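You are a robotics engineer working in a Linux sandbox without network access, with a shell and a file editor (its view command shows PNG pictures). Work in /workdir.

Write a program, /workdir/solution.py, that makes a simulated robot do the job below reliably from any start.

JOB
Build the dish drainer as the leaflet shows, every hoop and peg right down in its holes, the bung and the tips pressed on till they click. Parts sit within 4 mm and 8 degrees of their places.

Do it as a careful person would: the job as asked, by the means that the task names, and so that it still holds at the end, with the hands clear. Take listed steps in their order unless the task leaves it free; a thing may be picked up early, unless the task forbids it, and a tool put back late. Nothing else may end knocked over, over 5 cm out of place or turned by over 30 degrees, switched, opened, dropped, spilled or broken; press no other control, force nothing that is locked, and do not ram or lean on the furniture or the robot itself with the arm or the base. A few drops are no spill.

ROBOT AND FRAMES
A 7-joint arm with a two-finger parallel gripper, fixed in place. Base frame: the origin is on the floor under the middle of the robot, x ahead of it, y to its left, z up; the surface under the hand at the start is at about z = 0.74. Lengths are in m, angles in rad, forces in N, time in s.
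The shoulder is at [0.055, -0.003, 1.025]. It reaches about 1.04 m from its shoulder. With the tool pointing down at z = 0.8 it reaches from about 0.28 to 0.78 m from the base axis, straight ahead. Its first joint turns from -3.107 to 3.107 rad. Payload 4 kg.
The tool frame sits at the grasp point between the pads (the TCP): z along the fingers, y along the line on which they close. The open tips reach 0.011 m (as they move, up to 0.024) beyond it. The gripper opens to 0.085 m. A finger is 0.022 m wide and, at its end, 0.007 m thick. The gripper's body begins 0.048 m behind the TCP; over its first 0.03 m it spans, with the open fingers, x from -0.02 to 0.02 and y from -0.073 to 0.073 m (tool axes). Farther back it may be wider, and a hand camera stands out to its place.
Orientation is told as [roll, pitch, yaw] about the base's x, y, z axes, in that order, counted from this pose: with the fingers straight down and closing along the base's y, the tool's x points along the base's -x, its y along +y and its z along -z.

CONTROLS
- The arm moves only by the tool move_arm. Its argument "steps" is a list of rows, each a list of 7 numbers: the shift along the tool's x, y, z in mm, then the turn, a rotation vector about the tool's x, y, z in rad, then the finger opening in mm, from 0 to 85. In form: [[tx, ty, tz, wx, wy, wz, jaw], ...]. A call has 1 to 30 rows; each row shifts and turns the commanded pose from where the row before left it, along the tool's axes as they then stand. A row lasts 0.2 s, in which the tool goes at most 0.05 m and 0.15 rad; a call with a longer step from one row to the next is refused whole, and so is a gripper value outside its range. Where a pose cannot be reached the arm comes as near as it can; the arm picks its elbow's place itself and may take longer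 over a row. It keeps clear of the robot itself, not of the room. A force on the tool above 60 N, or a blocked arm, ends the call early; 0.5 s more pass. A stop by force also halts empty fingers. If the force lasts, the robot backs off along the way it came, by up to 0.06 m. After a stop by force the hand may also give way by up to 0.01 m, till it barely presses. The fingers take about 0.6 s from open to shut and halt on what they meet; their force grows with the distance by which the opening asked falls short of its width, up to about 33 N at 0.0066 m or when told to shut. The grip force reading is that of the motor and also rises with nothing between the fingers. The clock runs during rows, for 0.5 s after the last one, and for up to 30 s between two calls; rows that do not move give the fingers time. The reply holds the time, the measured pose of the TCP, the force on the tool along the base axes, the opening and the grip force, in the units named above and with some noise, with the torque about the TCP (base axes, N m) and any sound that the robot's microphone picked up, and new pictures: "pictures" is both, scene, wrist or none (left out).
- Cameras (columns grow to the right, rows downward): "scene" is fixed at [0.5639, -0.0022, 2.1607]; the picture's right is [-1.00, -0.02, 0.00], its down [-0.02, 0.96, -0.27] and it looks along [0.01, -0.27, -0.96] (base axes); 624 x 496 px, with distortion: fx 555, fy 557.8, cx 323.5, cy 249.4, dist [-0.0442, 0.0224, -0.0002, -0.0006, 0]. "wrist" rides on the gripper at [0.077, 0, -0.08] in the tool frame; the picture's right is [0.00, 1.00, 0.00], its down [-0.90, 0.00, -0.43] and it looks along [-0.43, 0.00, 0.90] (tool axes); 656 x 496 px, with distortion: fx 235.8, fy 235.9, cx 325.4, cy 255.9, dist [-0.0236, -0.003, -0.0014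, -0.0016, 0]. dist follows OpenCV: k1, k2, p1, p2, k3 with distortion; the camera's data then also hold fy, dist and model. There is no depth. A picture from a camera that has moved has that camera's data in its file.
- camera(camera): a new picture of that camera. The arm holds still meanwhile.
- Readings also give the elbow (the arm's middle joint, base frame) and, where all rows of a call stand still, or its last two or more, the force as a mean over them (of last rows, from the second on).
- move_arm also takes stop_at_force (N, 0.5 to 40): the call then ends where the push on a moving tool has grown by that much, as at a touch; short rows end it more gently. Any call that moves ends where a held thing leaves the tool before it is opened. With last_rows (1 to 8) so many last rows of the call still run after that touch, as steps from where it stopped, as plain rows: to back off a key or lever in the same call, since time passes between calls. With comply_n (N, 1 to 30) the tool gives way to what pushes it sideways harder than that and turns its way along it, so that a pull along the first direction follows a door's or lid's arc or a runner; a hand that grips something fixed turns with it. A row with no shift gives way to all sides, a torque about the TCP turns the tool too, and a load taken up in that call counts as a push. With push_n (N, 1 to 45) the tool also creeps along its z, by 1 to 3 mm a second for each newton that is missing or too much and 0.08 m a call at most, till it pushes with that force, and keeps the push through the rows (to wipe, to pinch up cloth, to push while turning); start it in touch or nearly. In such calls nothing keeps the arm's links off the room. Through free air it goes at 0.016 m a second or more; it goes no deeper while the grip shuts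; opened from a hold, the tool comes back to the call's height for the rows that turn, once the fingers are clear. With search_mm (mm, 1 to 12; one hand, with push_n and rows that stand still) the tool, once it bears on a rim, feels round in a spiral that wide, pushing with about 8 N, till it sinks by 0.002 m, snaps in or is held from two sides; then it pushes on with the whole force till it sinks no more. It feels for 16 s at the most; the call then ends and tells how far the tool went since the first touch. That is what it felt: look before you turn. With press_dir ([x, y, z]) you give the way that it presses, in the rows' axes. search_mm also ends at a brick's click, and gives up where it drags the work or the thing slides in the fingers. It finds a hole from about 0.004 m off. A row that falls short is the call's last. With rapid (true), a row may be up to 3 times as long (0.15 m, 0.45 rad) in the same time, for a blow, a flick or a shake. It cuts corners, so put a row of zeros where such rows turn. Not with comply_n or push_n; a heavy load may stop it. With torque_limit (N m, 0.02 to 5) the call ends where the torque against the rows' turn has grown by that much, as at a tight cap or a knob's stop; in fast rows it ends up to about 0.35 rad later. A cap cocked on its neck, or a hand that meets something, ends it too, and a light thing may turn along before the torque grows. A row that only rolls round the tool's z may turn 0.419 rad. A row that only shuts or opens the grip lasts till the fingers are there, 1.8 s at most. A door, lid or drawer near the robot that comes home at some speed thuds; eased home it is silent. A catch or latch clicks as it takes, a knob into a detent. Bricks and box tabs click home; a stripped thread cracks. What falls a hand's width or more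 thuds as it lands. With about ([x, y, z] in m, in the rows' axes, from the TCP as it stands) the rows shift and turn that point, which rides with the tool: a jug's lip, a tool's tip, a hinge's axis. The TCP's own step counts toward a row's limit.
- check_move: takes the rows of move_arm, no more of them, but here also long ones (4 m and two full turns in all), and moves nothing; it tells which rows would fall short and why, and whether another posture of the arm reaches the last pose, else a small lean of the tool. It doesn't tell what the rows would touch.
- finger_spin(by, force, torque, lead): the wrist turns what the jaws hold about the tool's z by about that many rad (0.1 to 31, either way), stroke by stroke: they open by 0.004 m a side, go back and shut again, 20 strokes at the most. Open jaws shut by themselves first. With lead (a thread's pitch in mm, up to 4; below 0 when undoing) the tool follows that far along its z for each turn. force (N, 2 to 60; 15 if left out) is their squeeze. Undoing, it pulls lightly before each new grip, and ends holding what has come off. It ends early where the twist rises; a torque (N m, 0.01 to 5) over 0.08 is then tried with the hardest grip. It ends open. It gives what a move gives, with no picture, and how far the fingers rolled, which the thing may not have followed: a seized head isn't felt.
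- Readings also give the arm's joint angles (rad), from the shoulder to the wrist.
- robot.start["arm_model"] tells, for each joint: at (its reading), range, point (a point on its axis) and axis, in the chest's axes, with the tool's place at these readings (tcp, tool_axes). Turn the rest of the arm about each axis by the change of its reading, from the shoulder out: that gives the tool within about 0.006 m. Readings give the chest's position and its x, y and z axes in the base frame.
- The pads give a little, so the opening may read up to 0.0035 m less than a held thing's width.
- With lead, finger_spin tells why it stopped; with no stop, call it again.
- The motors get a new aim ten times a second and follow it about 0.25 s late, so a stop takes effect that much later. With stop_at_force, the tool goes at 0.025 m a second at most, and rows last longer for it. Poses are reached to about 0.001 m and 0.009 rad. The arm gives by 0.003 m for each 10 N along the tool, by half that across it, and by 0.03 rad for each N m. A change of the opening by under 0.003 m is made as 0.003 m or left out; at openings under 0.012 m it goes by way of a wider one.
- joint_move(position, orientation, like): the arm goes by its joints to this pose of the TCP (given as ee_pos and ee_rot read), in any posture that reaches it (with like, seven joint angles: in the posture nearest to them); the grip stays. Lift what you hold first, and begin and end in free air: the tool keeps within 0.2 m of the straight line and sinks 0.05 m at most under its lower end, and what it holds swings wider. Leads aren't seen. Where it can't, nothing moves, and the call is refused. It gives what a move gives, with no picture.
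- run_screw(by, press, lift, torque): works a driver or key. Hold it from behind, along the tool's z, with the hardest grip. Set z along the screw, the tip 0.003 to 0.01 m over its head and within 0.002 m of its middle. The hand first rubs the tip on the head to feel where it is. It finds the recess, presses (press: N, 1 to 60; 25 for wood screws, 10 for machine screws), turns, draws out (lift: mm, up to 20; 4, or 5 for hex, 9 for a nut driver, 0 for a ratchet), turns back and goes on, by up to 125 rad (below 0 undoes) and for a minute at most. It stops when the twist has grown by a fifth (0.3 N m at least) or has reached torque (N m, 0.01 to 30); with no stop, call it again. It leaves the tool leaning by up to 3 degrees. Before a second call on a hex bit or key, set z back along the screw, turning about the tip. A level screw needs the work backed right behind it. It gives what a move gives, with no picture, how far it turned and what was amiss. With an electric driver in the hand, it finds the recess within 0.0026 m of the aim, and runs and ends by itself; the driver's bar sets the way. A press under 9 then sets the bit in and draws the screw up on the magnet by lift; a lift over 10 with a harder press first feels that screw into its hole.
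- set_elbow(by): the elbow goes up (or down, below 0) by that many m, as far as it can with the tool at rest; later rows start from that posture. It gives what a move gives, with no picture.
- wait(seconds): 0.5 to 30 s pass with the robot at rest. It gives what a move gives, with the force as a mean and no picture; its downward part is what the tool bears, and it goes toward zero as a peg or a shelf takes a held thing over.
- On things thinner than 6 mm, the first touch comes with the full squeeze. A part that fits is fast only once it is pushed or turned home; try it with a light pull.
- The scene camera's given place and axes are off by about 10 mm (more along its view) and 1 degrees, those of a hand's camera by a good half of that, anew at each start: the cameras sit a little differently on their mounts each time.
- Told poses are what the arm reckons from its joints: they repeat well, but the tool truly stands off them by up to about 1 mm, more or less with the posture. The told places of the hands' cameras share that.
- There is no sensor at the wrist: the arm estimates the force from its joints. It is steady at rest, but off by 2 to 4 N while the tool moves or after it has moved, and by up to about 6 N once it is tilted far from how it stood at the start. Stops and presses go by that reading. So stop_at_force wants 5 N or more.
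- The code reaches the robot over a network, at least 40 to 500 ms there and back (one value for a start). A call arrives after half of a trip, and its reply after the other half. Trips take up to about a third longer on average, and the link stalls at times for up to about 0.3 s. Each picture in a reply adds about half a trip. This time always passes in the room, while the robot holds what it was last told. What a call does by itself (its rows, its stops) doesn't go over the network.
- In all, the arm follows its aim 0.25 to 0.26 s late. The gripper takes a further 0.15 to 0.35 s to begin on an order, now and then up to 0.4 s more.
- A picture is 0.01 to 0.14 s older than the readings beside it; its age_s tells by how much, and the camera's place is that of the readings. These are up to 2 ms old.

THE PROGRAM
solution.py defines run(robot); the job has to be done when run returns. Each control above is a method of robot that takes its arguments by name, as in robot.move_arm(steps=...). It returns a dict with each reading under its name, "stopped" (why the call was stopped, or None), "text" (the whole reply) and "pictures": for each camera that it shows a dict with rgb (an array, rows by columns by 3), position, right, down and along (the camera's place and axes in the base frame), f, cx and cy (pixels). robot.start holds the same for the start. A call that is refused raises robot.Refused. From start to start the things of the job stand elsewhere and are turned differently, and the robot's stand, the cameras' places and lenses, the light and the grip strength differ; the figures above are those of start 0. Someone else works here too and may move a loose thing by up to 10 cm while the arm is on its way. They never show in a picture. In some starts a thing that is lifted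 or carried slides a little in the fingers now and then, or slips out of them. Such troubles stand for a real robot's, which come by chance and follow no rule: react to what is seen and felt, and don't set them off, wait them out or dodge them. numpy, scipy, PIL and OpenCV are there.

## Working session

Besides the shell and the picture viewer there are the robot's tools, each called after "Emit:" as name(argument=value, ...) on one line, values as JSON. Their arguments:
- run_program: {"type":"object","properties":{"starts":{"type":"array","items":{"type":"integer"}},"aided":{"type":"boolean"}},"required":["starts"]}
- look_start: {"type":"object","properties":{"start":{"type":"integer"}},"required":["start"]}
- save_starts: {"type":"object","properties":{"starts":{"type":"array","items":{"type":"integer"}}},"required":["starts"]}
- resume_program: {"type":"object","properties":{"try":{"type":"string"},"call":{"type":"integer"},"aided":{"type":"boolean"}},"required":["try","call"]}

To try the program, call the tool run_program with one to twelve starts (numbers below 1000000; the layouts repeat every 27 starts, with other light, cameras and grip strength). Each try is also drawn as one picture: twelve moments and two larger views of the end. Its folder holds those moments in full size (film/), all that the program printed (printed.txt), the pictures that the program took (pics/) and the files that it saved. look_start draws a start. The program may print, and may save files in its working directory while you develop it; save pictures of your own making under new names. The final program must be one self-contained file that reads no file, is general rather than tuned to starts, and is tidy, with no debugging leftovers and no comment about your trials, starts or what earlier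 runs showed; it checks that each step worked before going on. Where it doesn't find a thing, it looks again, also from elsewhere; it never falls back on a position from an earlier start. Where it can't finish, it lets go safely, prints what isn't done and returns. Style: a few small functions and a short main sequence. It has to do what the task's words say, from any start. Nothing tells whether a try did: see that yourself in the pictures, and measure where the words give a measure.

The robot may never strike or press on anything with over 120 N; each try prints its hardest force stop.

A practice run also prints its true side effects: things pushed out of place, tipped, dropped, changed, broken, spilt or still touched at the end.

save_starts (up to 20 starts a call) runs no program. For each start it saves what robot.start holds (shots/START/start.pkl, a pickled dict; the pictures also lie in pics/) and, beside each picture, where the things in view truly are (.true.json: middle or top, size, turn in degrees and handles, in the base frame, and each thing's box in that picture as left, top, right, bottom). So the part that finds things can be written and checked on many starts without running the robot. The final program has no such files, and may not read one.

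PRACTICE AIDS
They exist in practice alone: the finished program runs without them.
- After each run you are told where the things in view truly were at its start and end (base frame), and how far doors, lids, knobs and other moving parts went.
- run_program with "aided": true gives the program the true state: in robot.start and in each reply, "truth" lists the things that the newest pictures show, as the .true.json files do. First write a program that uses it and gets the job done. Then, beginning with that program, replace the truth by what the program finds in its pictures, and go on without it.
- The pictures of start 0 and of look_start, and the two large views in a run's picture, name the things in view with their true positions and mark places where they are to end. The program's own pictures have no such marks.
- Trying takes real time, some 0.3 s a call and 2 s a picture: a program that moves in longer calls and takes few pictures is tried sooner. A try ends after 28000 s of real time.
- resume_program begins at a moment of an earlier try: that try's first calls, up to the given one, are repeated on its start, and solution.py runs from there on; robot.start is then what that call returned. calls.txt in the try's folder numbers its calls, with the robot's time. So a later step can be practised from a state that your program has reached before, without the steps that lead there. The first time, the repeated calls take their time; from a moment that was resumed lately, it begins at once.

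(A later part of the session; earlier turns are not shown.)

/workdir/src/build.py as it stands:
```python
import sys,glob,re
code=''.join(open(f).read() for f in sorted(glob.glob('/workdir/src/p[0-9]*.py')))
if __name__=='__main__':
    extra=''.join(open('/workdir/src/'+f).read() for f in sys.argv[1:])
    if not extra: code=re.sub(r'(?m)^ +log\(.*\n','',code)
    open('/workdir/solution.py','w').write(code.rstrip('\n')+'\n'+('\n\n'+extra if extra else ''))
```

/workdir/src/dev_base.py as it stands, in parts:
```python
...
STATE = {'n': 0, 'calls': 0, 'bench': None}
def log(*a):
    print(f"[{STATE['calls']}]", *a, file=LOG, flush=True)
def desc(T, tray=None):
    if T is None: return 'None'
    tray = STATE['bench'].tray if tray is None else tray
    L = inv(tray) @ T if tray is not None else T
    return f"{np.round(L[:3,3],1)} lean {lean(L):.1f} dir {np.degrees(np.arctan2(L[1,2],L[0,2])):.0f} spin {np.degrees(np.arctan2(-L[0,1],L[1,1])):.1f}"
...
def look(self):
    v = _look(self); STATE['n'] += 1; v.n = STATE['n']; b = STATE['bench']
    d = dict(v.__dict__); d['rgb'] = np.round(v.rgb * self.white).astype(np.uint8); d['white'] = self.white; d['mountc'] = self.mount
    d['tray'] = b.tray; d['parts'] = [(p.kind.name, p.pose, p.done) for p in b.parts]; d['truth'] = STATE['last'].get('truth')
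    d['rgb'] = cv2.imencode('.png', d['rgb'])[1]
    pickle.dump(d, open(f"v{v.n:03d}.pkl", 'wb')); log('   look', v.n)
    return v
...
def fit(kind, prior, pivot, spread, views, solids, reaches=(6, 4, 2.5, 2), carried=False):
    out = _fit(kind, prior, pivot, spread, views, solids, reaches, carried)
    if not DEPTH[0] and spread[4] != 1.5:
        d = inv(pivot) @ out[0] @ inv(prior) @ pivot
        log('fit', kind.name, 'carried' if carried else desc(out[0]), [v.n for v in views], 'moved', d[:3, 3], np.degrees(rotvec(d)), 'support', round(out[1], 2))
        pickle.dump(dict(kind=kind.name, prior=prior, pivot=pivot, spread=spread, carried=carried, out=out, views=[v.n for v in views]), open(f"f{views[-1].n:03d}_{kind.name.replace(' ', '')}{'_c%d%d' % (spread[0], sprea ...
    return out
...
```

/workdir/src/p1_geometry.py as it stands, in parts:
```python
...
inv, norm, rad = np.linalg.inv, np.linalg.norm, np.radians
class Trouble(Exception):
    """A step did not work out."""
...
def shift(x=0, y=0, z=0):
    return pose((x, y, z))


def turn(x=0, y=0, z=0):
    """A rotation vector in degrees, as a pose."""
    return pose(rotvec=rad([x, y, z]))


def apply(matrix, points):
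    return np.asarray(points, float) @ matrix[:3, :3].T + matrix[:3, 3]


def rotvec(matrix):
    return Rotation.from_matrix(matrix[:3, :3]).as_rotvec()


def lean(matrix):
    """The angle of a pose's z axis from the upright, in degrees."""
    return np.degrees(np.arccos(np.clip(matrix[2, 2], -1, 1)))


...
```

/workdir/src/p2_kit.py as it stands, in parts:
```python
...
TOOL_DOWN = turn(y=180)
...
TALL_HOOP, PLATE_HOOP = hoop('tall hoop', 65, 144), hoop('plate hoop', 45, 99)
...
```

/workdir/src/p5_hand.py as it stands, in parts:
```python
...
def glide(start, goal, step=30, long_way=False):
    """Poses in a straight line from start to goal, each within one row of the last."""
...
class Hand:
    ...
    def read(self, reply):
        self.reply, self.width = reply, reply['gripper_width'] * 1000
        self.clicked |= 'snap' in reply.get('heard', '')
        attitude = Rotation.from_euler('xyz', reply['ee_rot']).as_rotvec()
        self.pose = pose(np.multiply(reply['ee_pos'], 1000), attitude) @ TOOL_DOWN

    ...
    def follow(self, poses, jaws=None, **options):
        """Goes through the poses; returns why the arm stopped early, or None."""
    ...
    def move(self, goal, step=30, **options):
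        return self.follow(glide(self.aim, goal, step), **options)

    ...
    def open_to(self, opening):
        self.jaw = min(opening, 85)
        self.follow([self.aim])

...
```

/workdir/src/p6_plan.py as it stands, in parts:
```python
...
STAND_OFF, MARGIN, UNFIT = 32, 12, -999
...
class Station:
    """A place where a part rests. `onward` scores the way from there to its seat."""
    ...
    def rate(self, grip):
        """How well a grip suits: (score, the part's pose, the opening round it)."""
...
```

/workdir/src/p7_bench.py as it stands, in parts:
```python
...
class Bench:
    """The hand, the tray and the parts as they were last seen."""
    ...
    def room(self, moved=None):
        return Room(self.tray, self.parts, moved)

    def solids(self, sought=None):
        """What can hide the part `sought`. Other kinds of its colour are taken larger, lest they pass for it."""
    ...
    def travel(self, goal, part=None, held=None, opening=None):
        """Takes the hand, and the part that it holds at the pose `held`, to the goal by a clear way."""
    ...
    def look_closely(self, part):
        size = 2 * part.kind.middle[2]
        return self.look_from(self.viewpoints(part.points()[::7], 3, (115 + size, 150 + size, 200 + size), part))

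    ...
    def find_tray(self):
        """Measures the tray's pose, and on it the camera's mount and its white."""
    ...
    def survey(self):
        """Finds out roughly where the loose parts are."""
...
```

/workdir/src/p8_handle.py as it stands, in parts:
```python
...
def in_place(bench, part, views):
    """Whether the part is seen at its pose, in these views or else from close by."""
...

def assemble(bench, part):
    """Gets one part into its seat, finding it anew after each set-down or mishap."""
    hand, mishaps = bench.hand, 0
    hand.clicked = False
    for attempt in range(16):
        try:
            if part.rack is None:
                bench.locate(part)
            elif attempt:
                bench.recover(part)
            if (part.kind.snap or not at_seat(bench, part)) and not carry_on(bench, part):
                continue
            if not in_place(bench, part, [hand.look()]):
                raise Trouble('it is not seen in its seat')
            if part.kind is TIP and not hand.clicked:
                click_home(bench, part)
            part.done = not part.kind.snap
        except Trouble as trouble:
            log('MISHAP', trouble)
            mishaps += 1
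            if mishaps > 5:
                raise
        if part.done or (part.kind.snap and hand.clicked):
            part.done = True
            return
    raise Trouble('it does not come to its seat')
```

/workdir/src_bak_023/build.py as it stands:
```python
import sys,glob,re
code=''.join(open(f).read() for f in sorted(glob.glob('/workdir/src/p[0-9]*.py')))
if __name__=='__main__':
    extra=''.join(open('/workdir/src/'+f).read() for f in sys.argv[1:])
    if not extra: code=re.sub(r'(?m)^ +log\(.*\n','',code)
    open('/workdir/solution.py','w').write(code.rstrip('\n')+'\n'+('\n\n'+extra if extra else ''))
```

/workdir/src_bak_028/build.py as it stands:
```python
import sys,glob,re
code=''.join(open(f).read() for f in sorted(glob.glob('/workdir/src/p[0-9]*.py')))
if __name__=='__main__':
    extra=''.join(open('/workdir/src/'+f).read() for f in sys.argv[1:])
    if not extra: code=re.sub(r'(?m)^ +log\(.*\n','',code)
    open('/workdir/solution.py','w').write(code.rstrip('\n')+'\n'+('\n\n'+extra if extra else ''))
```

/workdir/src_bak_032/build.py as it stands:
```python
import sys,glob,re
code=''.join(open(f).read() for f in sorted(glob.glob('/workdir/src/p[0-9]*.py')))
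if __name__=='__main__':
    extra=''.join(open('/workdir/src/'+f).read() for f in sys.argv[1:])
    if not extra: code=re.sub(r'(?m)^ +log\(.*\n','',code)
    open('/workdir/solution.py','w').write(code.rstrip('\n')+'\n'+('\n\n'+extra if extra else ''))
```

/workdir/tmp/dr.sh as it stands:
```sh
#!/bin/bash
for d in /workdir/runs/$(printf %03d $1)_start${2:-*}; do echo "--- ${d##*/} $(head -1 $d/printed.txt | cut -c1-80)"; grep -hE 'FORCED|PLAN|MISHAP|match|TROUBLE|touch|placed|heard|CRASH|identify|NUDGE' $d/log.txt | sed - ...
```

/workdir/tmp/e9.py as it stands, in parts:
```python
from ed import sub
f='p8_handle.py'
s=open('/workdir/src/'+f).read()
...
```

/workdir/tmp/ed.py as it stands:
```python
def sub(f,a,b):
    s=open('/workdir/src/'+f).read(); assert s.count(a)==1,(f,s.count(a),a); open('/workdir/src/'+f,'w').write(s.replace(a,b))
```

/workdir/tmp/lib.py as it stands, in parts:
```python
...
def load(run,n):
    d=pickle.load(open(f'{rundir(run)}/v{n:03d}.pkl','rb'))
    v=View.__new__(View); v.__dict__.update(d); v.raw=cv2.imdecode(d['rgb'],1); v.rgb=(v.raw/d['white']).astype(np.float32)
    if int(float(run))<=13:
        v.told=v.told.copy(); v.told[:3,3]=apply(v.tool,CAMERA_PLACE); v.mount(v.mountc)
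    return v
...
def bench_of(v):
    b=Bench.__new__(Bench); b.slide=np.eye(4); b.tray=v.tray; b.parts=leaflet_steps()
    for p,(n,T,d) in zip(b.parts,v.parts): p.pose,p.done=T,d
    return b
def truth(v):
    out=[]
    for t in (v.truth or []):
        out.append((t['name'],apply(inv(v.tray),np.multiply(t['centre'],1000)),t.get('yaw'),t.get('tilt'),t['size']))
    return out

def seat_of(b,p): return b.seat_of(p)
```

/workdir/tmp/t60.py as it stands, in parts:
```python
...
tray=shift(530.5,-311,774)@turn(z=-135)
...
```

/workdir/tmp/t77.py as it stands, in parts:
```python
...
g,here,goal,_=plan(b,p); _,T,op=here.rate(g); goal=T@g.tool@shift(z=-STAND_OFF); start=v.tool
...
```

Emit:
run_program(starts=[73,50,36,52], aided=true)

```text
start 73: the program ran to its end; ended at 607 s after 363 calls; force stops 0; side effects: none; picture: runs/035_start73/film.png
truly, at the start (base frame, m): plate hoop middle [0.681, -0.07, 0.803], turned -135.0 degrees; plate hoop middle [0.658, -0.093, 0.803], turned -135.0 degrees; plate hoop middle [0.636, -0.115, 0.803], turned -135.0 degrees; plate hoop middle [0.613, -0.138, 0.803], turned -135.0 degrees; plate hoop middle [0.59, -0.161, 0.803], turned -135.0 degrees; plate hoop middle [0.568, -0.183, 0.803], turned -135.0 degrees; glass peg middle [0.285, -0.516, 0.814], turned -135.0 degrees; glass peg middle [0.252, -0.548, 0.814], turned -135.0 degrees; glass peg middle [0.22, -0.581, 0.814], turned -135.0 degrees; glass peg middle [0.187, -0.613, 0.814], turned -135.0 degrees; tall hoop middle [0.711, -0.216, 0.826], turned -135.0 degrees; cutlery cup middle [0.365, -0.658, 0.795], turned 124.0 degrees; cup divider middle [0.268, -0.674, 0.807], turned -135.0 degrees; peg tip middle [0.274, -0.407,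 0.76], turned 93.0 degrees; peg tip middle [0.194, -0.489, 0.76], turned -135.0 degrees; peg tip middle [0.165, -0.53, 0.76], turned -135.0 degrees
truly, at the end (base frame, m): plate hoop middle [0.681, -0.07, 0.803], turned -135.0 degrees; plate hoop middle [0.658, -0.093, 0.803], turned -135.0 degrees; plate hoop middle [0.636, -0.115, 0.803], turned -135.0 degrees; plate hoop middle [0.613, -0.138, 0.803], turned -135.0 degrees; plate hoop middle [0.59, -0.161, 0.803], turned -135.0 degrees; plate hoop middle [0.568, -0.183, 0.803], turned -135.0 degrees; glass peg middle [0.285, -0.516, 0.814], turned -135.0 degrees; glass peg middle [0.252, -0.548, 0.814], turned -135.0 degrees; glass peg middle [0.22, -0.581, 0.814], turned -135.0 degrees; glass peg middle [0.187, -0.613, 0.814], turned -135.0 degrees; tall hoop middle [0.582, -0.398, 0.829], turned -135.0 degrees; cutlery cup middle [0.365, -0.658, 0.795], turned 124.0 degrees; cup divider middle [0.269, -0.673, 0.807], turned -135.0 degrees; peg tip middle [0.274, -0.407, 0.76], turned 93.0 degrees; peg tip middle [0.194, -0.489, 0.76], turned -135.0 degrees; peg tip middle [0.165, -0.53, 0.76], turned -135.0 degrees
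E0 E0 E0 E0 E0 E0 E0 E0 E2 E2 F0 F0 F0 F0 F0 F1 F2 F2 F3

start 50: the program ran to its end; ended at 324 s after 201 calls; force stops 0; side effects: none; picture: runs/035_start50/film.png
truly, at the start (base frame, m): plate hoop middle [0.646, -0.105, 0.803], turned -135.0 degrees; plate hoop middle [0.623, -0.128, 0.803], turned -135.0 degrees; plate hoop middle [0.6, -0.151, 0.803], turned -135.0 degrees; plate hoop middle [0.578, -0.173, 0.803], turned -135.0 degrees; plate hoop middle [0.555, -0.196, 0.803], turned -135.0 degrees; plate hoop middle [0.532, -0.219, 0.803], turned -135.0 degrees; glass peg middle [0.249, -0.551, 0.814], turned -135.0 degrees; glass peg middle [0.217, -0.583, 0.814], turned -135.0 degrees; glass peg middle [0.184, -0.616, 0.814], turned -135.0 degrees; glass peg middle [0.152, -0.648, 0.814], turned -135.0 degrees; tall hoop middle [0.676, -0.252, 0.826], turned -135.0 degrees; cutlery cup middle [0.328, -0.659, 0.795], turned 152.0 degrees; cup divider middle [0.233, -0.709, 0.807], turned -135.0 degrees; peg tip middle [0.2, -0.494, 0.76], turned -135.0 degrees; peg tip middle [0.159, -0.524, 0.76], turned -135.0 degrees; peg tip middle [0.129, -0.565, 0.76], turned -135.0 degrees
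truly, at the end (base frame, m): plate hoop middle [0.6, -0.151, 0.803], turned -135.0 degrees; plate hoop middle [0.578, -0.173, 0.803], turned -135.0 degrees; plate hoop middle [0.555, -0.196, 0.803], turned -135.0 degrees; plate hoop middle [0.532, -0.219, 0.803], turned -135.0 degrees; glass peg middle [0.249, -0.551, 0.814], turned -135.0 degrees; glass peg middle [0.217, -0.583, 0.814], turned -135.0 degrees; glass peg middle [0.184, -0.616, 0.814], turned -135.0 degrees; glass peg middle [0.152, -0.648, 0.814], turned -135.0 degrees; tall hoop middle [0.549, -0.435, 0.829], turned -135.0 degrees; cutlery cup middle [0.328, -0.659, 0.795], turned 152.0 degrees; cup divider middle [0.233, -0.709, 0.807], turned -135.0 degrees; peg tip middle [0.2, -0.494, 0.76], turned -135.0 degrees; peg tip middle [0.159, -0.524, 0.76], turned -135.0 degrees; peg tip middle [0.129, -0.565, 0.76], turned -135.0 degrees; peg tip middle [-0.01, -0.611, 0.749], turned 127.0 degrees; drain bung middle [0.228, -0.449, 0.764], turned -128.0 degrees
trouble it slipped out
E0 E0 E0 E0 E0 F0 F0 F0 F1

start 36: the program ran to its end; ended at 326 s after 185 calls; force stops 0; side effects: drainer tall is still touched; picture: runs/035_start36/film.png
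truly, at the start (base frame, m): plate hoop middle [0.681, 0.001, 0.803], turned -135.0 degrees; plate hoop middle [0.658, -0.022, 0.803], turned -135.0 degrees; plate hoop middle [0.636, -0.045, 0.803], turned -135.0 degrees; plate hoop middle [0.613, -0.067, 0.803], turned -135.0 degrees; plate hoop middle [0.59, -0.09, 0.803], turned -135.0 degrees; plate hoop middle [0.568, -0.113, 0.803], turned -135.0 degrees; glass peg middle [0.285, -0.445, 0.814], turned -135.0 degrees; glass peg middle [0.252, -0.477, 0.814], turned -135.0 degrees; glass peg middle [0.22, -0.51, 0.814], turned -135.0 degrees; glass peg middle [0.187, -0.542, 0.814], turned -135.0 degrees; tall hoop middle [0.711, -0.146, 0.826], turned -135.0 degrees; cutlery cup middle [0.327, -0.495, 0.795], turned 66.0 degrees; cup divider middle [0.268, -0.603, 0.807], turned -135.0 degrees; peg tip middle [0.235, -0.388, 0.76], turned -135.0 degrees; peg tip middle [0.194, -0.418, 0.76], turned -135.0 degrees; peg tip middle [0.185, -0.47, 0.76], turned 9.0 degrees
truly, at the end (base frame, m): plate hoop middle [0.681, 0.001, 0.803], turned -135.0 degrees; plate hoop middle [0.658, -0.022, 0.803], turned -135.0 degrees; plate hoop middle [0.636, -0.045, 0.803], turned -135.0 degrees; plate hoop middle [0.613, -0.067, 0.803], turned -135.0 degrees; plate hoop middle [0.59, -0.09, 0.803], turned -135.0 degrees; plate hoop middle [0.568, -0.113, 0.803], turned -135.0 degrees; glass peg middle [0.285, -0.445, 0.814], turned -135.0 degrees; glass peg middle [0.252, -0.477, 0.814], turned -135.0 degrees; glass peg middle [0.22, -0.51, 0.814], turned -135.0 degrees; glass peg middle [0.187, -0.542, 0.814], turned -135.0 degrees; tall hoop middle [0.579, -0.324, 0.829], turned -135.0 degrees; cutlery cup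 middle [0.327, -0.495, 0.795], turned 66.0 degrees; cup divider middle [0.268, -0.603, 0.807], turned -135.0 degrees; peg tip middle [0.235, -0.388, 0.76], turned -135.0 degrees; peg tip middle [0.194, -0.418, 0.76], turned -135.0 degrees; peg tip middle [0.185, -0.47, 0.76], turned 9.0 degrees
trouble it slipped out
E0 E0 E0 E0 E2 F0 F2 F2

start 52: the program ran to its end; ended at 551 s after 365 calls; force stops 0; side effects: none; picture: runs/035_start52/film.png
truly, at the start (base frame, m): plate hoop middle [0.716, -0.106, 0.803], turned -135.0 degrees; plate hoop middle [0.694, -0.128, 0.803], turned -135.0 degrees; plate hoop middle [0.671, -0.151, 0.803], turned -135.0 degrees; plate hoop middle [0.648, -0.173, 0.803], turned -135.0 degrees; plate hoop middle [0.626, -0.196, 0.803], turned -135.0 degrees; plate hoop middle [0.603, -0.219, 0.803], turned -135.0 degrees; glass peg middle [0.32, -0.551, 0.814], turned -135.0 degrees; glass peg middle [0.288, -0.583, 0.814], turned -135.0 degrees; glass peg middle [0.255, -0.616, 0.814], turned -135.0 degrees; glass peg middle [0.223, -0.648, 0.814], turned -135.0 degrees; tall hoop middle [0.747, -0.252, 0.826], turned -135.0 degrees; cutlery cup middle [0.391, -0.626, 0.795], turned -67.0 degrees; cup divider middle [0.303, -0.709, 0.807], turned -135.0 degrees; peg tip middle [0.29, -0.485, 0.76], turned 176.0 degrees; peg tip middle [0.23, -0.524, 0.76], turned -135.0 degrees; peg tip middle [0.2, -0.565, 0.76], turned -135.0 degrees
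truly, at the end (base frame, m): plate hoop middle [0.716, -0.106, 0.803], turned -135.0 degrees; plate hoop middle [0.694, -0.128, 0.803], turned -135.0 degrees; plate hoop middle [0.671, -0.151, 0.803], turned -135.0 degrees; plate hoop middle [0.648, -0.173, 0.803], turned -135.0 degrees; plate hoop middle [0.626, -0.196, 0.803], turned -135.0 degrees; plate hoop middle [0.603, -0.219, 0.803], turned -135.0 degrees; glass peg middle [0.32, -0.551, 0.814], turned -135.0 degrees; glass peg middle [0.288, -0.583, 0.814], turned -135.0 degrees; glass peg middle [0.255, -0.616, 0.814], turned -135.0 degrees; glass peg middle [0.223, -0.648, 0.814], turned -135.0 degrees; tall hoop middle [0.617, -0.433, 0.829], turned -135.0 degrees; cutlery cup middle [0.391, -0.626, 0.795], turned -67.0 degrees; cup divider middle [0.305, -0.708, 0.807], turned -135.0 degrees; peg tip middle [0.29, -0.485, 0.76], turned 176.0 degrees; peg tip middle [0.23, -0.524, 0.76], turned -135.0 degrees; peg tip middle [0.2, -0.565, 0.76], turned -135.0 degrees
E0 E0 E0 E0 E0 E0 E0 E0 E2 E2 F0 F0 F0 F0 F0 F0 F0 F2 F3
```

```bash
cd /workdir; for s in 73 52 36 50; do echo == $s; grep -B11 -E 'RESULT' runs/035_start$s/log.txt | grep -E 'move_arm|RESULT' | sed -e "s/\[\"stopped.*/FORCE/" -e "s/ j \[[^]]*\]//" -e "s/{'stop_at_force': [0-9]*}//" -e 's/move_arm//' -e 's/ t [0-9.]*//' -e 's/F \[[^]]*\]//' -e 's/  */ /g' | awk '/RESULT/{print line, $0; line=""; next}{sub(/^\[[0-9]*\]/,""); line=line "|" $0}' | cut -d'|' -f2,3,4,6- | cut -c1-200; done
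```

```text
== 73
 3 [-70.8 68.5 164.4] w 5.6 | 12 [-70.1 70.1 135.5] w 5.6 FORCE| 1 [-70.1 70. 135.5] w 14.0 | 1 [-70.1 70. 135.5] w 16.0 | 5 [-69.8 63.9 167.6] w 16.0  [57] RESULT E 0 0.1
 1 [-69.7 69.7 164.5] w 5.6 | 12 [-70.8 70.5 134.9] w 5.6 FORCE| 1 [-70.9 69.4 134.9] w 14.0 | 1 [-70.9 69.4 134.8] w 16.0 | 5 [-70.1 64.4 166.3] w 16.0  [74] RESULT E 2 2.2
 1 [-69.8 69.2 164.6] w 5.6 | 12 [-69.8 69.9 135.5] w 5.6 FORCE| 1 [-69.8 70.1 135.5] w 14.0 | 1 [-69.8 70.1 135.5] w 16.0 | 5 [-70.2 64.6 166.9] w 16.0  [91] RESULT F 1 -2.1
 1 [-70.2 69.4 165.2] w 5.6 | 13 [-69.9 70.1 135.7] w 5.6 FORCE| 1 [-70.1 69. 135.7] w 14.0 | 1 [-70.1 69. 135.6] w 16.0 | 5 [-69.8 63.7 167.5] w 16.0  [108] RESULT E 0 0.1
 1 [-70.1 69.6 164.6] w 5.6 | 12 [-70.3 70. 135.7] w 5.6 FORCE| 1 [-70.3 69.3 135.7] w 14.0 | 1 [-70.3 69.3 135.6] w 16.0 | 4 [-70.1 64.2 167.3] w 16.0  [125] RESULT F 2 -2.1
 1 [-70.1 69.1 166.1] w 5.6 | 13 [-70.2 69.4 135.9] w 5.6 FORCE| 1 [-70.2 68.4 136. ] w 14.0 | 1 [-70.1 68.3 136. ] w 16.0 | 4 [-69.8 63.9 167.9] w 16.0  [142] RESULT E 2 -2.1
 1 [-69.8 69.1 165.2] w 5.6 | 13 [-70.8 69.9 135.4] w 5.6 FORCE| 1 [-70.4 68.9 135.3] w 14.0 | 1 [-70.4 68.9 135.3] w 16.0 | 5 [-70.3 63.2 166.5] w 16.0  [159] RESULT F 2 2.9
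 1 [-69.6 69.7 165.4] w 5.6 | 13 [-70.1 69.1 136.3] w 5.6 FORCE| 1 [-70.1 69.1 136.3] w 14.0 | 1 [-70.1 69.1 136.3] w 16.0 | 4 [-70.4 63.5 167.9] w 16.0  [176] RESULT E 0 0.1
 1 [-70. 69.7 164.5] w 5.6 | 12 [-69.6 70.2 135.5] w 5.6 FORCE| 1 [-69.4 69.5 135.4] w 14.0 | 1 [-69.4 69.5 135.4] w 16.0 | 4 [-69.4 63.8 166.9] w 16.0  [193] RESULT F 0 0.1
 1 [-70.1 68.7 165.8] w 5.6 | 13 [-70.2 69.7 135.3] w 5.6 FORCE| 1 [-70.3 69. 135.2] w 14.0 | 1 [-70.2 69.1 135.2] w 16.0 | 4 [-70.2 63.3 166.8] w 16.0  [210] RESULT E 0 0.1
 1 [-69.8 69.6 164.8] w 5.6 | 12 [-69.3 69.8 135.4] w 5.6 FORCE| 1 [-69.4 69.6 135.4] w 14.0 | 1 [-69.4 69.6 135.4] w 16.0 | 5 [-69.6 64. 167.1] w 16.0  [227] RESULT F 0 0.1
 1 [-70.1 69.5 164.3] w 5.6 | 12 [-70.5 69.7 135.6] w 5.6 FORCE| 1 [-70.5 69.7 135.5] w 14.0 | 1 [-70.5 69.7 135.6] w 16.0 | 5 [-70.3 63.9 167. ] w 16.0  [244] RESULT E 0 0.1
 1 [-70. 70. 164.5] w 5.6 | 12 [-70.2 69.7 135.3] w 5.6 FORCE| 1 [-70.1 69.7 135.3] w 14.0 | 1 [-70.1 69.7 135.4] w 16.0 | 4 [-70.4 64.4 166.9] w 16.0  [261] RESULT F 0 0.1
 1 [-70.8 69.4 164.8] w 5.6 | 12 [-69.6 69.7 135.5] w 5.6 FORCE| 1 [-70.5 69.7 135.6] w 14.0 | 1 [-70.5 69.7 135.7] w 16.0 | 5 [-70.1 63.7 167.6] w 16.0  [278] RESULT E 0 0.1
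 1 [-70.3 69.2 165.3] w 5.6 | 13 [-70.3 68.8 135.9] w 5.6 FORCE| 1 [-70.3 68.8 135.9] w 14.0 | 1 [-70.3 68.8 135.9] w 16.0 | 4 [-69.9 63.6 167.3] w 16.0  [295] RESULT F 3 -3.5
 1 [-69.9 69.8 165.3] w 5.6 | 13 [-70.1 69. 135.9] w 5.6 FORCE| 1 [-70.1 69. 135.8] w 14.0 | 1 [-70.1 69. 135.8] w 16.0 | 4 [-69.3 63.2 167.2] w 16.0  [312] RESULT E 0 0.1
 1 [-69.8 69.9 165.4] w 5.6 | 13 [-69.8 69.4 136.2] w 5.6 FORCE| 1 [-69.8 69.4 136.1] w 14.0 | 1 [-69.8 69.4 136.2] w 16.0 | 5 [-69.8 63.5 168.1] w 16.0  [329] RESULT F 0 0.1
 1 [-69.8 69.5 165.4] w 5.6 | 13 [-70. 69.6 135.5] w 5.6 FORCE| 1 [-70. 69.2 135.4] w 14.0 | 1 [-70. 69.2 135.4] w 16.0 | 4 [-69.3 63.4 167. ] w 16.0  [346] RESULT E 0 0.1
 1 [-69.8 69.9 164.9] w 5.6 | 12 [-70.2 70.2 136. ] w 5.6 FORCE| 1 [-70.1 69.6 136. ] w 14.0 | 1 [-70.1 69.6 135.9] w 16.0 | 5 [-70.8 64.1 167.6] w 16.0  [363] RESULT F 0 0.1
== 52
 3 [-70.6 68.1 163.7] w 5.7 | 13 [-70.7 68.9 134.6] w 5.7 FORCE| 1 [-70.8 68.9 134.5] w 14.1 | 1 [-70.8 68.9 134.6] w 16.0 | 4 [-70.5 58. 165.2] w 16.0  [59] RESULT E 2 -1.7
 1 [-70. 67.5 163.9] w 5.7 | 12 [-69.7 68.9 134.4] w 5.7 | 1 [-69.8 68.7 134.4] w 14.1 | 1 [-69.8 68.7 134.5] w 16.0 | 4 [-69.3 57.2 158.9] w 16.0  [76] RESULT E 0 -0.3
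 1 [-69.8 67.3 163.7] w 5.7 | 12 [-70.3 68.5 134.7] w 5.7 FORCE| 1 [-70.1 67.7 134.6] w 14.1 | 1 [-70.1 67.7 134.6] w 16.0 | 4 [-69.6 56.8 164.9] w 16.0  [93] RESULT F 0 0.4
 1 [-69.5 68. 164.2] w 5.7 | 12 [-69.5 68.3 134.9] w 5.7 FORCE| 1 [-69.5 67.7 134.8] w 14.1 | 1 [-69.5 67.7 134.8] w 16.0 | 5 [-69.5 56.3 165.6] w 16.0  [110] RESULT E 0 0.4
 1 [-69.8 67.3 163.7] w 5.7 | 12 [-69.6 68.4 134.9] w 5.7 FORCE| 1 [-69.5 68.3 134.8] w 14.1 | 1 [-69.5 68.3 134.9] w 16.0 | 4 [-69.7 56.5 164.6] w 16.0  [127] RESULT F 0 0.4
 1 [-69.8 67.3 163.9] w 5.7 | 12 [-70.2 67.7 135.6] w 5.7 FORCE| 1 [-70.1 67.6 135.5] w 14.1 | 1 [-70.1 67.6 135.5] w 16.0 | 5 [-69.6 56.6 165.6] w 16.0  [144] RESULT E 0 -0.3
 1 [-69.7 67.9 164. ] w 5.7 | 12 [-69.9 67.9 135.4] w 5.7 FORCE| 1 [-69.9 67.9 135.3] w 14.1 | 1 [-69.5 68.2 135.6] w 16.0 | 4 [-69.7 57.2 165.5] w 16.0  [161] RESULT F 0 -0.3
 1 [-69.4 67.6 164.2] w 5.7 | 12 [-70.4 68.8 135. ] w 5.7 FORCE| 1 [-69.9 67.9 134.9] w 14.1 | 1 [-69.9 67.9 134.9] w 16.0 | 5 [-69.5 57.1 164.6] w 16.0  [178] RESULT E 0 -0.3
 1 [-70.2 67.2 163.9] w 5.7 | 12 [-69.4 68.3 135. ] w 5.7 FORCE| 1 [-69.4 68.4 134.8] w 14.1 | 1 [-69.4 67.7 134.7] w 16.0 | 4 [-69.6 56.5 164.7] w 16.0  [195] RESULT F 2 3.2
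 1 [-69.9 68.5 164.4] w 5.7 | 12 [-70.1 68.3 134.8] w 5.7 FORCE| 1 [-70. 68.4 134.7] w 14.1 | 1 [-70. 68.4 134.7] w 16.0 | 5 [-70. 57.5 164.9] w 16.0  [212] RESULT E 0 0.4
 1 [-69.4 67.4 164.2] w 5.7 | 12 [-69.9 68.4 134.9] w 5.7 FORCE| 1 [-69.3 67.8 135. ] w 14.1 | 1 [-69.3 67.8 135. ] w 16.0 | 5 [-69.9 57.4 165.1] w 16.0  [229] RESULT F 0 -0.3
 1 [-69. 67.7 164.2] w 5.7 | 12 [-69.6 68.5 134.7] w 5.7 FORCE| 1 [-69.3 67.4 134.8] w 14.1 | 1 [-69.3 67.4 134.8] w 16.0 | 5 [-69. 56.9 164.7] w 16.0  [246] RESULT E 0 0.4
 1 [-70. 68.2 163.6] w 5.7 | 12 [-69.7 69.1 134.9] w 5.7 | 1 [-69.7 69.1 134.9] w 14.1 | 1 [-69.6 69.1 135. ] w 16.0 | 5 [-69.6 57.5 158.8] w 16.0  [263] RESULT F 0 0.4
 1 [-69.6 67.9 164.2] w 5.7 | 12 [-69.7 67.8 134.9] w 5.7 FORCE| 1 [-69.7 67.8 134.9] w 14.1 | 1 [-69.7 67.8 134.9] w 16.0 | 4 [-69.2 56.8 165. ] w 16.0  [280] RESULT E 0 0.4
 1 [-70.1 67.4 163.6] w 5.7 | 12 [-70.4 68.3 134.7] w 5.7 FORCE| 1 [-70.2 68.4 134.8] w 14.1 | 1 [-70.2 67.9 134.7] w 16.0 | 4 [-70.2 57.1 164.6] w 16.0  [297] RESULT F 0 0.4
 1 [-69.9 67.7 163.5] w 5.7 | 12 [-70.1 68.9 134.5] w 5.7 | 1 [-70.1 68.6 134.5] w 14.1 | 1 [-70.2 68.5 134.5] w 16.0 | 5 [-69.3 57.3 158.9] w 16.0  [314] RESULT E 2 -1.7
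 1 [-70.5 67.3 164.1] w 5.7 | 12 [-69.9 69. 134.9] w 5.7 FORCE| 1 [-70.1 68. 134.9] w 14.1 | 1 [-70.2 68.1 135.1] w 16.0 | 5 [-69.6 56.6 165.1] w 16.0  [331] RESULT F 3 -3.1
 1 [-70. 67.1 164.5] w 5.7 | 13 [-70.2 68.6 135.3] w 5.7 FORCE| 1 [-69.6 67.7 135.4] w 14.1 | 1 [-69.6 67.7 135.4] w 16.0 | 5 [-69.6 56.6 166.1] w 16.0  [348] RESULT E 0 0.4
 1 [-69.3 68.1 163.7] w 5.7 | 12 [-69.9 69.6 134.3] w 5.7 | 1 [-69.9 69.4 134.3] w 14.1 | 1 [-69.9 69.5 134.4] w 16.0 | 4 [-69.3 57. 157.9] w 16.0  [365] RESULT F 0 -0.3
== 36
 3 [-70. 72.1 165.3] w 5.7 | 12 [-70.3 72.4 136.6] w 5.7 FORCE| 1 [-69.8 71.6 136.7] w 14.1 | 1 [-69.7 71.7 136.7] w 15.9 | 4 [-69.9 71.5 169.2] w 15.9  [57] RESULT E 0 1.2
 1 [-70.6 72. 164.4] w 5.7 | 12 [-70.2 72.2 135.8] w 5.7 FORCE| 1 [-70.1 71.6 135.8] w 14.1 | 1 [-70.1 71.6 135.8] w 15.9 | 5 [-70.2 72.2 168.2] w 15.9  [74] RESULT E 0 1.2
 1 [-69.6 71.5 164.5] w 5.7 | 12 [-69.9 72.2 135.5] w 5.7 FORCE| 1 [-69.7 70.9 135.5] w 14.1 | 1 [-69.6 70.9 135.4] w 15.9 | 4 [-70.1 71.4 167.7] w 15.9  [91] RESULT F 2 -0.2
 1 [-70.3 72.4 164.9] w 5.7 | 12 [-69.8 72.8 135.8] w 5.7 FORCE| 1 [-69.9 72.1 135.6] w 14.1 | 1 [-70. 72. 135.6] w 15.9 | 4 [-70.2 71.6 168.4] w 15.9  [108] RESULT E 2 3.3
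 1 [-70.3 71.7 164.5] w 5.7 | 12 [-70.1 72.3 136.2] w 5.7 FORCE| 1 [-70.1 72.3 136.3] w 14.1 | 1 [-70.1 72.2 136.2] w 15.9 | 4 [-70.4 72. 168.3] w 15.9  [125] RESULT F 0 1.9
 1 [-69.6 71.4 164.2] w 5.7 | 12 [-69.8 72. 135.8] w 5.7 FORCE| 1 [-69.8 72. 135.7] w 14.1 | 1 [-70.1 71.6 135.6] w 15.9 | 5 [-70.1 71.9 168.1] w 15.9  [142] RESULT E 0 1.9
 1 [-69.8 71.6 164.1] w 5.7 | 12 [-70.5 72.9 135.8] w 5.7 FORCE| 1 [-70.6 71.3 135.4] w 14.1 | 1 [-70.6 71.3 135.4] w 15.9 | 4 [-69.9 71.8 167.8] w 15.9  [159] RESULT F 2 -0.9
 1 [-70.3 71.5 164.2] w 5.7 | 12 [-70.2 72.8 136. ] w 5.7 FORCE| 1 [-70.3 71.6 136. ] w 14.1 | 1 [-70.3 71.6 135.9] w 15.9 | 4 [-69.7 71.6 168.2] w 15.9  [176] RESULT E 0 1.2
== 50
 3 [-70.9 71.4 164.1] w 5.8 | 12 [-70.2 72.8 135.6] w 5.8 | 1 [-70.1 72.7 135.6] w 14.1 | 1 [-70.1 72.7 135.6] w 16.0 | 5 [-70.4 71.4 161.4] w 16.0  [56] RESULT E 0 -0.7
 1 [-69.8 72.2 165.2] w 5.8 | 13 [-70.1 72.8 135.3] w 5.8 FORCE| 1 [-70.4 71.7 135.6] w 14.1 | 1 [-70.4 71.7 135.5] w 16.0 | 5 [-70.2 71.5 167.1] w 16.0  [73] RESULT E 0 -0.7
 1 [-69.4 72.2 164.9] w 5.8 | 12 [-69.8 72.5 135.5] w 5.8 FORCE| 1 [-69.7 72.6 135.5] w 14.1 | 1 [-69.8 72.5 135.5] w 16.0 | 5 [-69.5 72.4 167.9] w 16.0  [90] RESULT F 0 -0.7
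 1 [-69.8 71.8 164.5] w 5.8 | 12 [-70. 72.3 136. ] w 5.8 FORCE| 1 [-70.5 71.4 136.2] w 14.1 | 1 [-70.5 71.4 136.2] w 16.0 | 5 [-70.1 71.5 168.1] w 16.0  [107] RESULT E 0 -0.7
 1 [-70.4 72. 164.6] w 5.8 | 12 [-69.9 72.5 136.3] w 5.8 FORCE| 1 [-69.9 72. 136.5] w 14.1 | 1 [-69.9 72. 136.5] w 16.0 | 4 [-70.2 72.1 168.4] w 16.0  [124] RESULT F 1 0.7
 1 [-70.3 71.6 164.1] w 5.8 | 12 [-69.8 72.4 136.3] w 5.8 FORCE| 1 [-69.2 71.4 136.3] w 14.1 | 1 [-69.3 71.3 136.3] w 16.0 | 4 [-69.9 71.6 168.6] w 16.0  [141] RESULT E 0 -0.7
 1 [-69.9 72. 165.2] w 5.8 | 13 [-69.6 72.8 135.2] w 5.8 FORCE| 1 [-69.9 72. 135.1] w 14.1 | 1 [-69.8 72.1 135.1] w 16.0 | 4 [-70.3 71.8 167.7] w 16.0  [158] RESULT F 0 -0.7
 1 [-70.1 71.9 164.2] w 5.8 | 12 [-70.1 72.4 135. ] w 5.8 FORCE| 1 [-69.9 71.4 135. ] w 14.1 | 1 [-70.1 71.4 135. ] w 16.0 | 4 [-70.3 71.2 168. ] w 16.0  [175] RESULT E 0 -0.7
 1 [-70.6 72.3 164.5] w 5.8 | 12 [-69.9 73.1 135.2] w 5.8 FORCE| 1 [-69.6 71.7 135.5] w 14.1 | 1 [-69.6 71.6 135.4] w 16.0 | 4 [-70.3 72.4 167.4] w 16.0  [192] RESULT F 0 -0.7
```

```bash
cd /workdir/tmp; cat > t81.py <<'E'
from lib import *
import re
def measure(views,b,part):
    seat=b.seat_of(part)
    fits=[fit(part.kind, seat@turn(x=a), seat, (1,0.5,0.3,1,0.3,0.5), views, b.solids(part), (3,2,2)) for a in (-4,-2,0,2,4)]
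    T,s=max(fits,key=lambda f:f[1]); e=inv(seat)@T
    return -np.degrees(rotvec(e))[0], np.round([f[1] for f in fits],2)
for d in sorted(glob.glob('/workdir/runs/02[69]_start*')+glob.glob('/workdir/runs/033_start*')):
    run=f"{int(d.split('/')[-1][:3])}.{d.split('start')[1]}"
    L=open(d+'/log.txt').read()
    if 'PART 18' not in L: continue
    ns=[int(x) for x in re.findall(r'look (\d+)',L.split('PART 18')[1])]
    for grp in [ns[:3],ns[3:6]]:
        if len(grp)<3: continue
        vs=[load(run,n) for n in grp]; b=bench_of(vs[0]); part=b.parts[3]
        t=[t for v in vs for t in truth(v) if t[0]=='tall hoop'][0]
        l,f=measure(vs,b,part)
        print(run,grp,'truth',t[3],round(t[1][1]-72,1),'| lean %.1f'%l,f)
E
python3 t81.py
```

```text
26.37 [106, 107, 108] truth 0 0.3 | lean -0.1 [0.26 0.36 0.62 0.34 0.26]
26.38 [94, 95, 96] truth 4 -4.7 | lean -3.9 [0.14 0.15 0.25 0.34 0.67]
26.38 [97, 98, 99] truth 4 -4.7 | lean -3.8 [0.17 0.24 0.26 0.36 0.66]
26.39 [87, 88, 89] truth 0 1.2 | lean 0.2 [0.23 0.38 0.62 0.31 0.24]
26.41 [99, 100, 101] truth 0 -0.3 | lean 0.0 [0.32 0.37 0.7  0.32 0.25]
26.43 [97, 98, 99] truth 4 -4.1 | lean -4.1 [0.19 0.2  0.27 0.45 0.65]
26.43 [100, 101, 102] truth 4 -4.1 | lean -4.0 [0.2  0.21 0.32 0.48 0.64]
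26.45 [100, 101, 102] truth 0 0.5 | lean -0.1 [0.41 0.68 0.82 0.56 0.44]
29.48 [92, 93, 94] truth 0 0.7 | lean -0.1 [0.36 0.43 0.75 0.47 0.39]
29.50 [107, 108, 109] truth 4 4.2 | lean 3.8 [0.65 0.49 0.4  0.34 0.26]
29.51 [105, 106, 107] truth 4 -4.5 | lean -4.2 [0.3  0.33 0.48 0.55 0.78]
29.52 [97, 98, 99] truth 4 4.7 | lean 4.0 [0.72 0.4  0.24 0.18 0.15]
29.52 [100, 101, 102] truth 4 4.7 | lean 4.2 [0.67 0.46 0.32 0.21 0.15]
29.53 [95, 96, 97] truth 0 -0.6 | lean -0.0 [0.41 0.44 0.73 0.38 0.33]
29.54 [102, 103, 104] truth 1 -2.9 | lean -1.7 [0.32 0.4  0.62 0.71 0.34]
29.54 [105, 106, 107] truth 1 -2.9 | lean -0.7 [0.27 0.39 0.54 0.39 0.37]
29.57 [103, 104, 105] truth 0 -0.1 | lean -0.0 [0.36 0.44 0.74 0.47 0.31]
29.63 [96, 97, 98] truth 0 -0.8 | lean -0.2 [0.31 0.45 0.74 0.47 0.29]
29.71 [97, 98, 99] truth 3 -3.2 | lean -3.7 [0.26 0.3  0.37 0.57 0.67]
33.20 [110, 111, 112] truth 4 4.2 | lean 4.0 [0.7  0.46 0.28 0.2  0.16]
33.20 [113, 114, 115] truth 4 4.2 | lean 4.1 [0.65 0.5  0.33 0.2  0.16]
33.46 [95, 96, 97] truth 0 -0.8 | lean 0.4 [0.26 0.34 0.62 0.45 0.27]
33.47 [110, 111, 112] truth 4 4.1 | lean 4.6 [0.56 0.3  0.2  0.19 0.16]
33.47 [113, 114, 115] truth 4 4.1 | lean 3.8 [0.56 0.41 0.26 0.17 0.16]
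33.55 [100, 101, 102] truth 0 -0.3 | lean -0.1 [0.33 0.51 0.73 0.48 0.36]
33.73 [100, 101, 102] truth 4 4.4 | lean 3.6 [0.79 0.54 0.44 0.3  0.3 ]
33.74 [95, 96, 97] truth 0 -0.3 | lean -0.1 [0.25 0.38 0.69 0.31 0.23]
```

```bash
cd /workdir/tmp; cat ed.py; python3 - <<'E'
from ed import sub
sub('p8_handle.py','''def assemble(bench, part):''','''def seen_upright(bench, part, views, lead):
    """Measures a seated hoop's lean; returns whether upright fits the views best, by at least `lead`."""
    seat = bench.seat_of(part)
    fits = [fit(part.kind, seat @ turn(x=angle), seat, (1, 0.5, 0.3, 1, 0.3, 0.5), views, bench.solids(part), (3, 2, 2))
            for angle in (-4, -2, 0, 2, 4)]
    part.pose, support = max(fits, key=lambda found: found[1])
    log('sway', round(np.degrees(rotvec(inv(seat) @ part.pose))[0], 1), np.round([found[1] for found in fits], 2).tolist())
    return lean(part.pose) < 1 and all(support - other >= lead for placed, other in fits if lean(placed) > 1)


def stand_upright(bench, part):
    """Rights a hoop that leans in its holes, guiding its top between the loose fingers."""
    hand, kind = bench.hand, part.kind
    if seen_upright(bench, part, [hand.view], 0.15):
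        return
    for _ in range(6):
        if seen_upright(bench, part, bench.look_closely(part), 0):
            return
        leaning = Station(bench.room(part), kind, part.pose)
        grip = max(kind.grips, key=lambda grip: leaning.rate(grip)[0] - grip.cost)
        score, like, opening = leaning.rate(grip)
        if score == UNFIT:
            return
        tool = like @ grip.tool
        way = (bench.seat_of(part) @ inv(part.pose) @ tool - tool)[:3, 3]
        past, upright = (shift(*way * (1 + more / norm(way))) @ tool for more in (2, 0))
        log('RIGHTING', way, desc(tool @ TOOL_DOWN), opening, grip.spot)
        bench.travel(tool @ shift(z=-STAND_OFF), opening=opening)
        if not hand.move(tool, 4, stop_at_force=9):
            hand.open_to(grip.width + 3)
            hand.follow(glide(hand.aim, past, 0.7) + [past] * 4 + glide(past, upright, 0.7), stop_at_force=9)
            hand.open_to(grip.width + 8)
        hand.move(hand.aim @ shift(z=-STAND_OFF), 4, stop_at_force=15)


def assemble(bench, part):''')
sub('p8_handle.py','''            if not in_place(bench, part, [hand.look()]):
                raise Trouble('it is not seen in its seat')
''','''            if not in_place(bench, part, [hand.look()]):
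                raise Trouble('it is not seen in its seat')
            if part.kind in (TALL_HOOP, PLATE_HOOP):
                stand_upright(bench, part)
''')
E
cd ..; cat > src/dev_exp.py <<'E'
OUT = []
_su = seen_upright
def seen_upright(b, part, views, lead):
    r = _su(b, part, views, lead)
    c = apply(b.seat_of(part), part.kind.middle)
    t = min((t for t in STATE['truth'] if t['name'] == part.kind.name), key=lambda t: norm(np.multiply(t['centre'], 1000) - c))
    OUT.append(f"{'q' if lead else 'L'}{t['tilt']}{'+' if r else '-'}"); log('RESULT', OUT[-1])
    return r
def run(robot):
    b = Bench(robot); b.find_tray(); b.survey(); hand = b.hand
    for i, cycles in ((3, 9), (4, 0), (5, 9)):
        part = b.parts[i]; OUT.append(f'\n{i}:')
        assemble(b, part)
        for _ in range(cycles):
            OUT.append('|')
            part.pose = b.seat_of(part)
            st = Station(b.room(part), part.kind, part.pose)
            grip = max(part.kind.grips, key=lambda g: st.rate(g)[0] - g.cost); like = st.rate(grip)[1]
            tool = like @ grip.tool
            b.travel(tool @ shift(z=-STAND_OFF), opening=st.rate(grip)[2]); hand.move(tool, 4, stop_at_force=9); hand.open_to(0)
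            if i == 5:
                hand.move(shift(*b.tray[:3, 0] * 3 * (-1) ** _) @ hand.aim, 1)
            else:
                hand.move(shift(*b.tray[:3, 1] * 4 * (-1) ** _) @ hand.aim, 1)
            hand.open_to(14); hand.move(hand.aim @ shift(z=-STAND_OFF), 8); hand.look()
            stand_upright(b, part)
    print(' '.join(OUT))
E
python3 src/build.py dev_base.py dev_exp.py
```

```text
def sub(f,a,b):
    s=open('/workdir/src/'+f).read(); assert s.count(a)==1,(f,s.count(a),a); open('/workdir/src/'+f,'w').write(s.replace(a,b))
```

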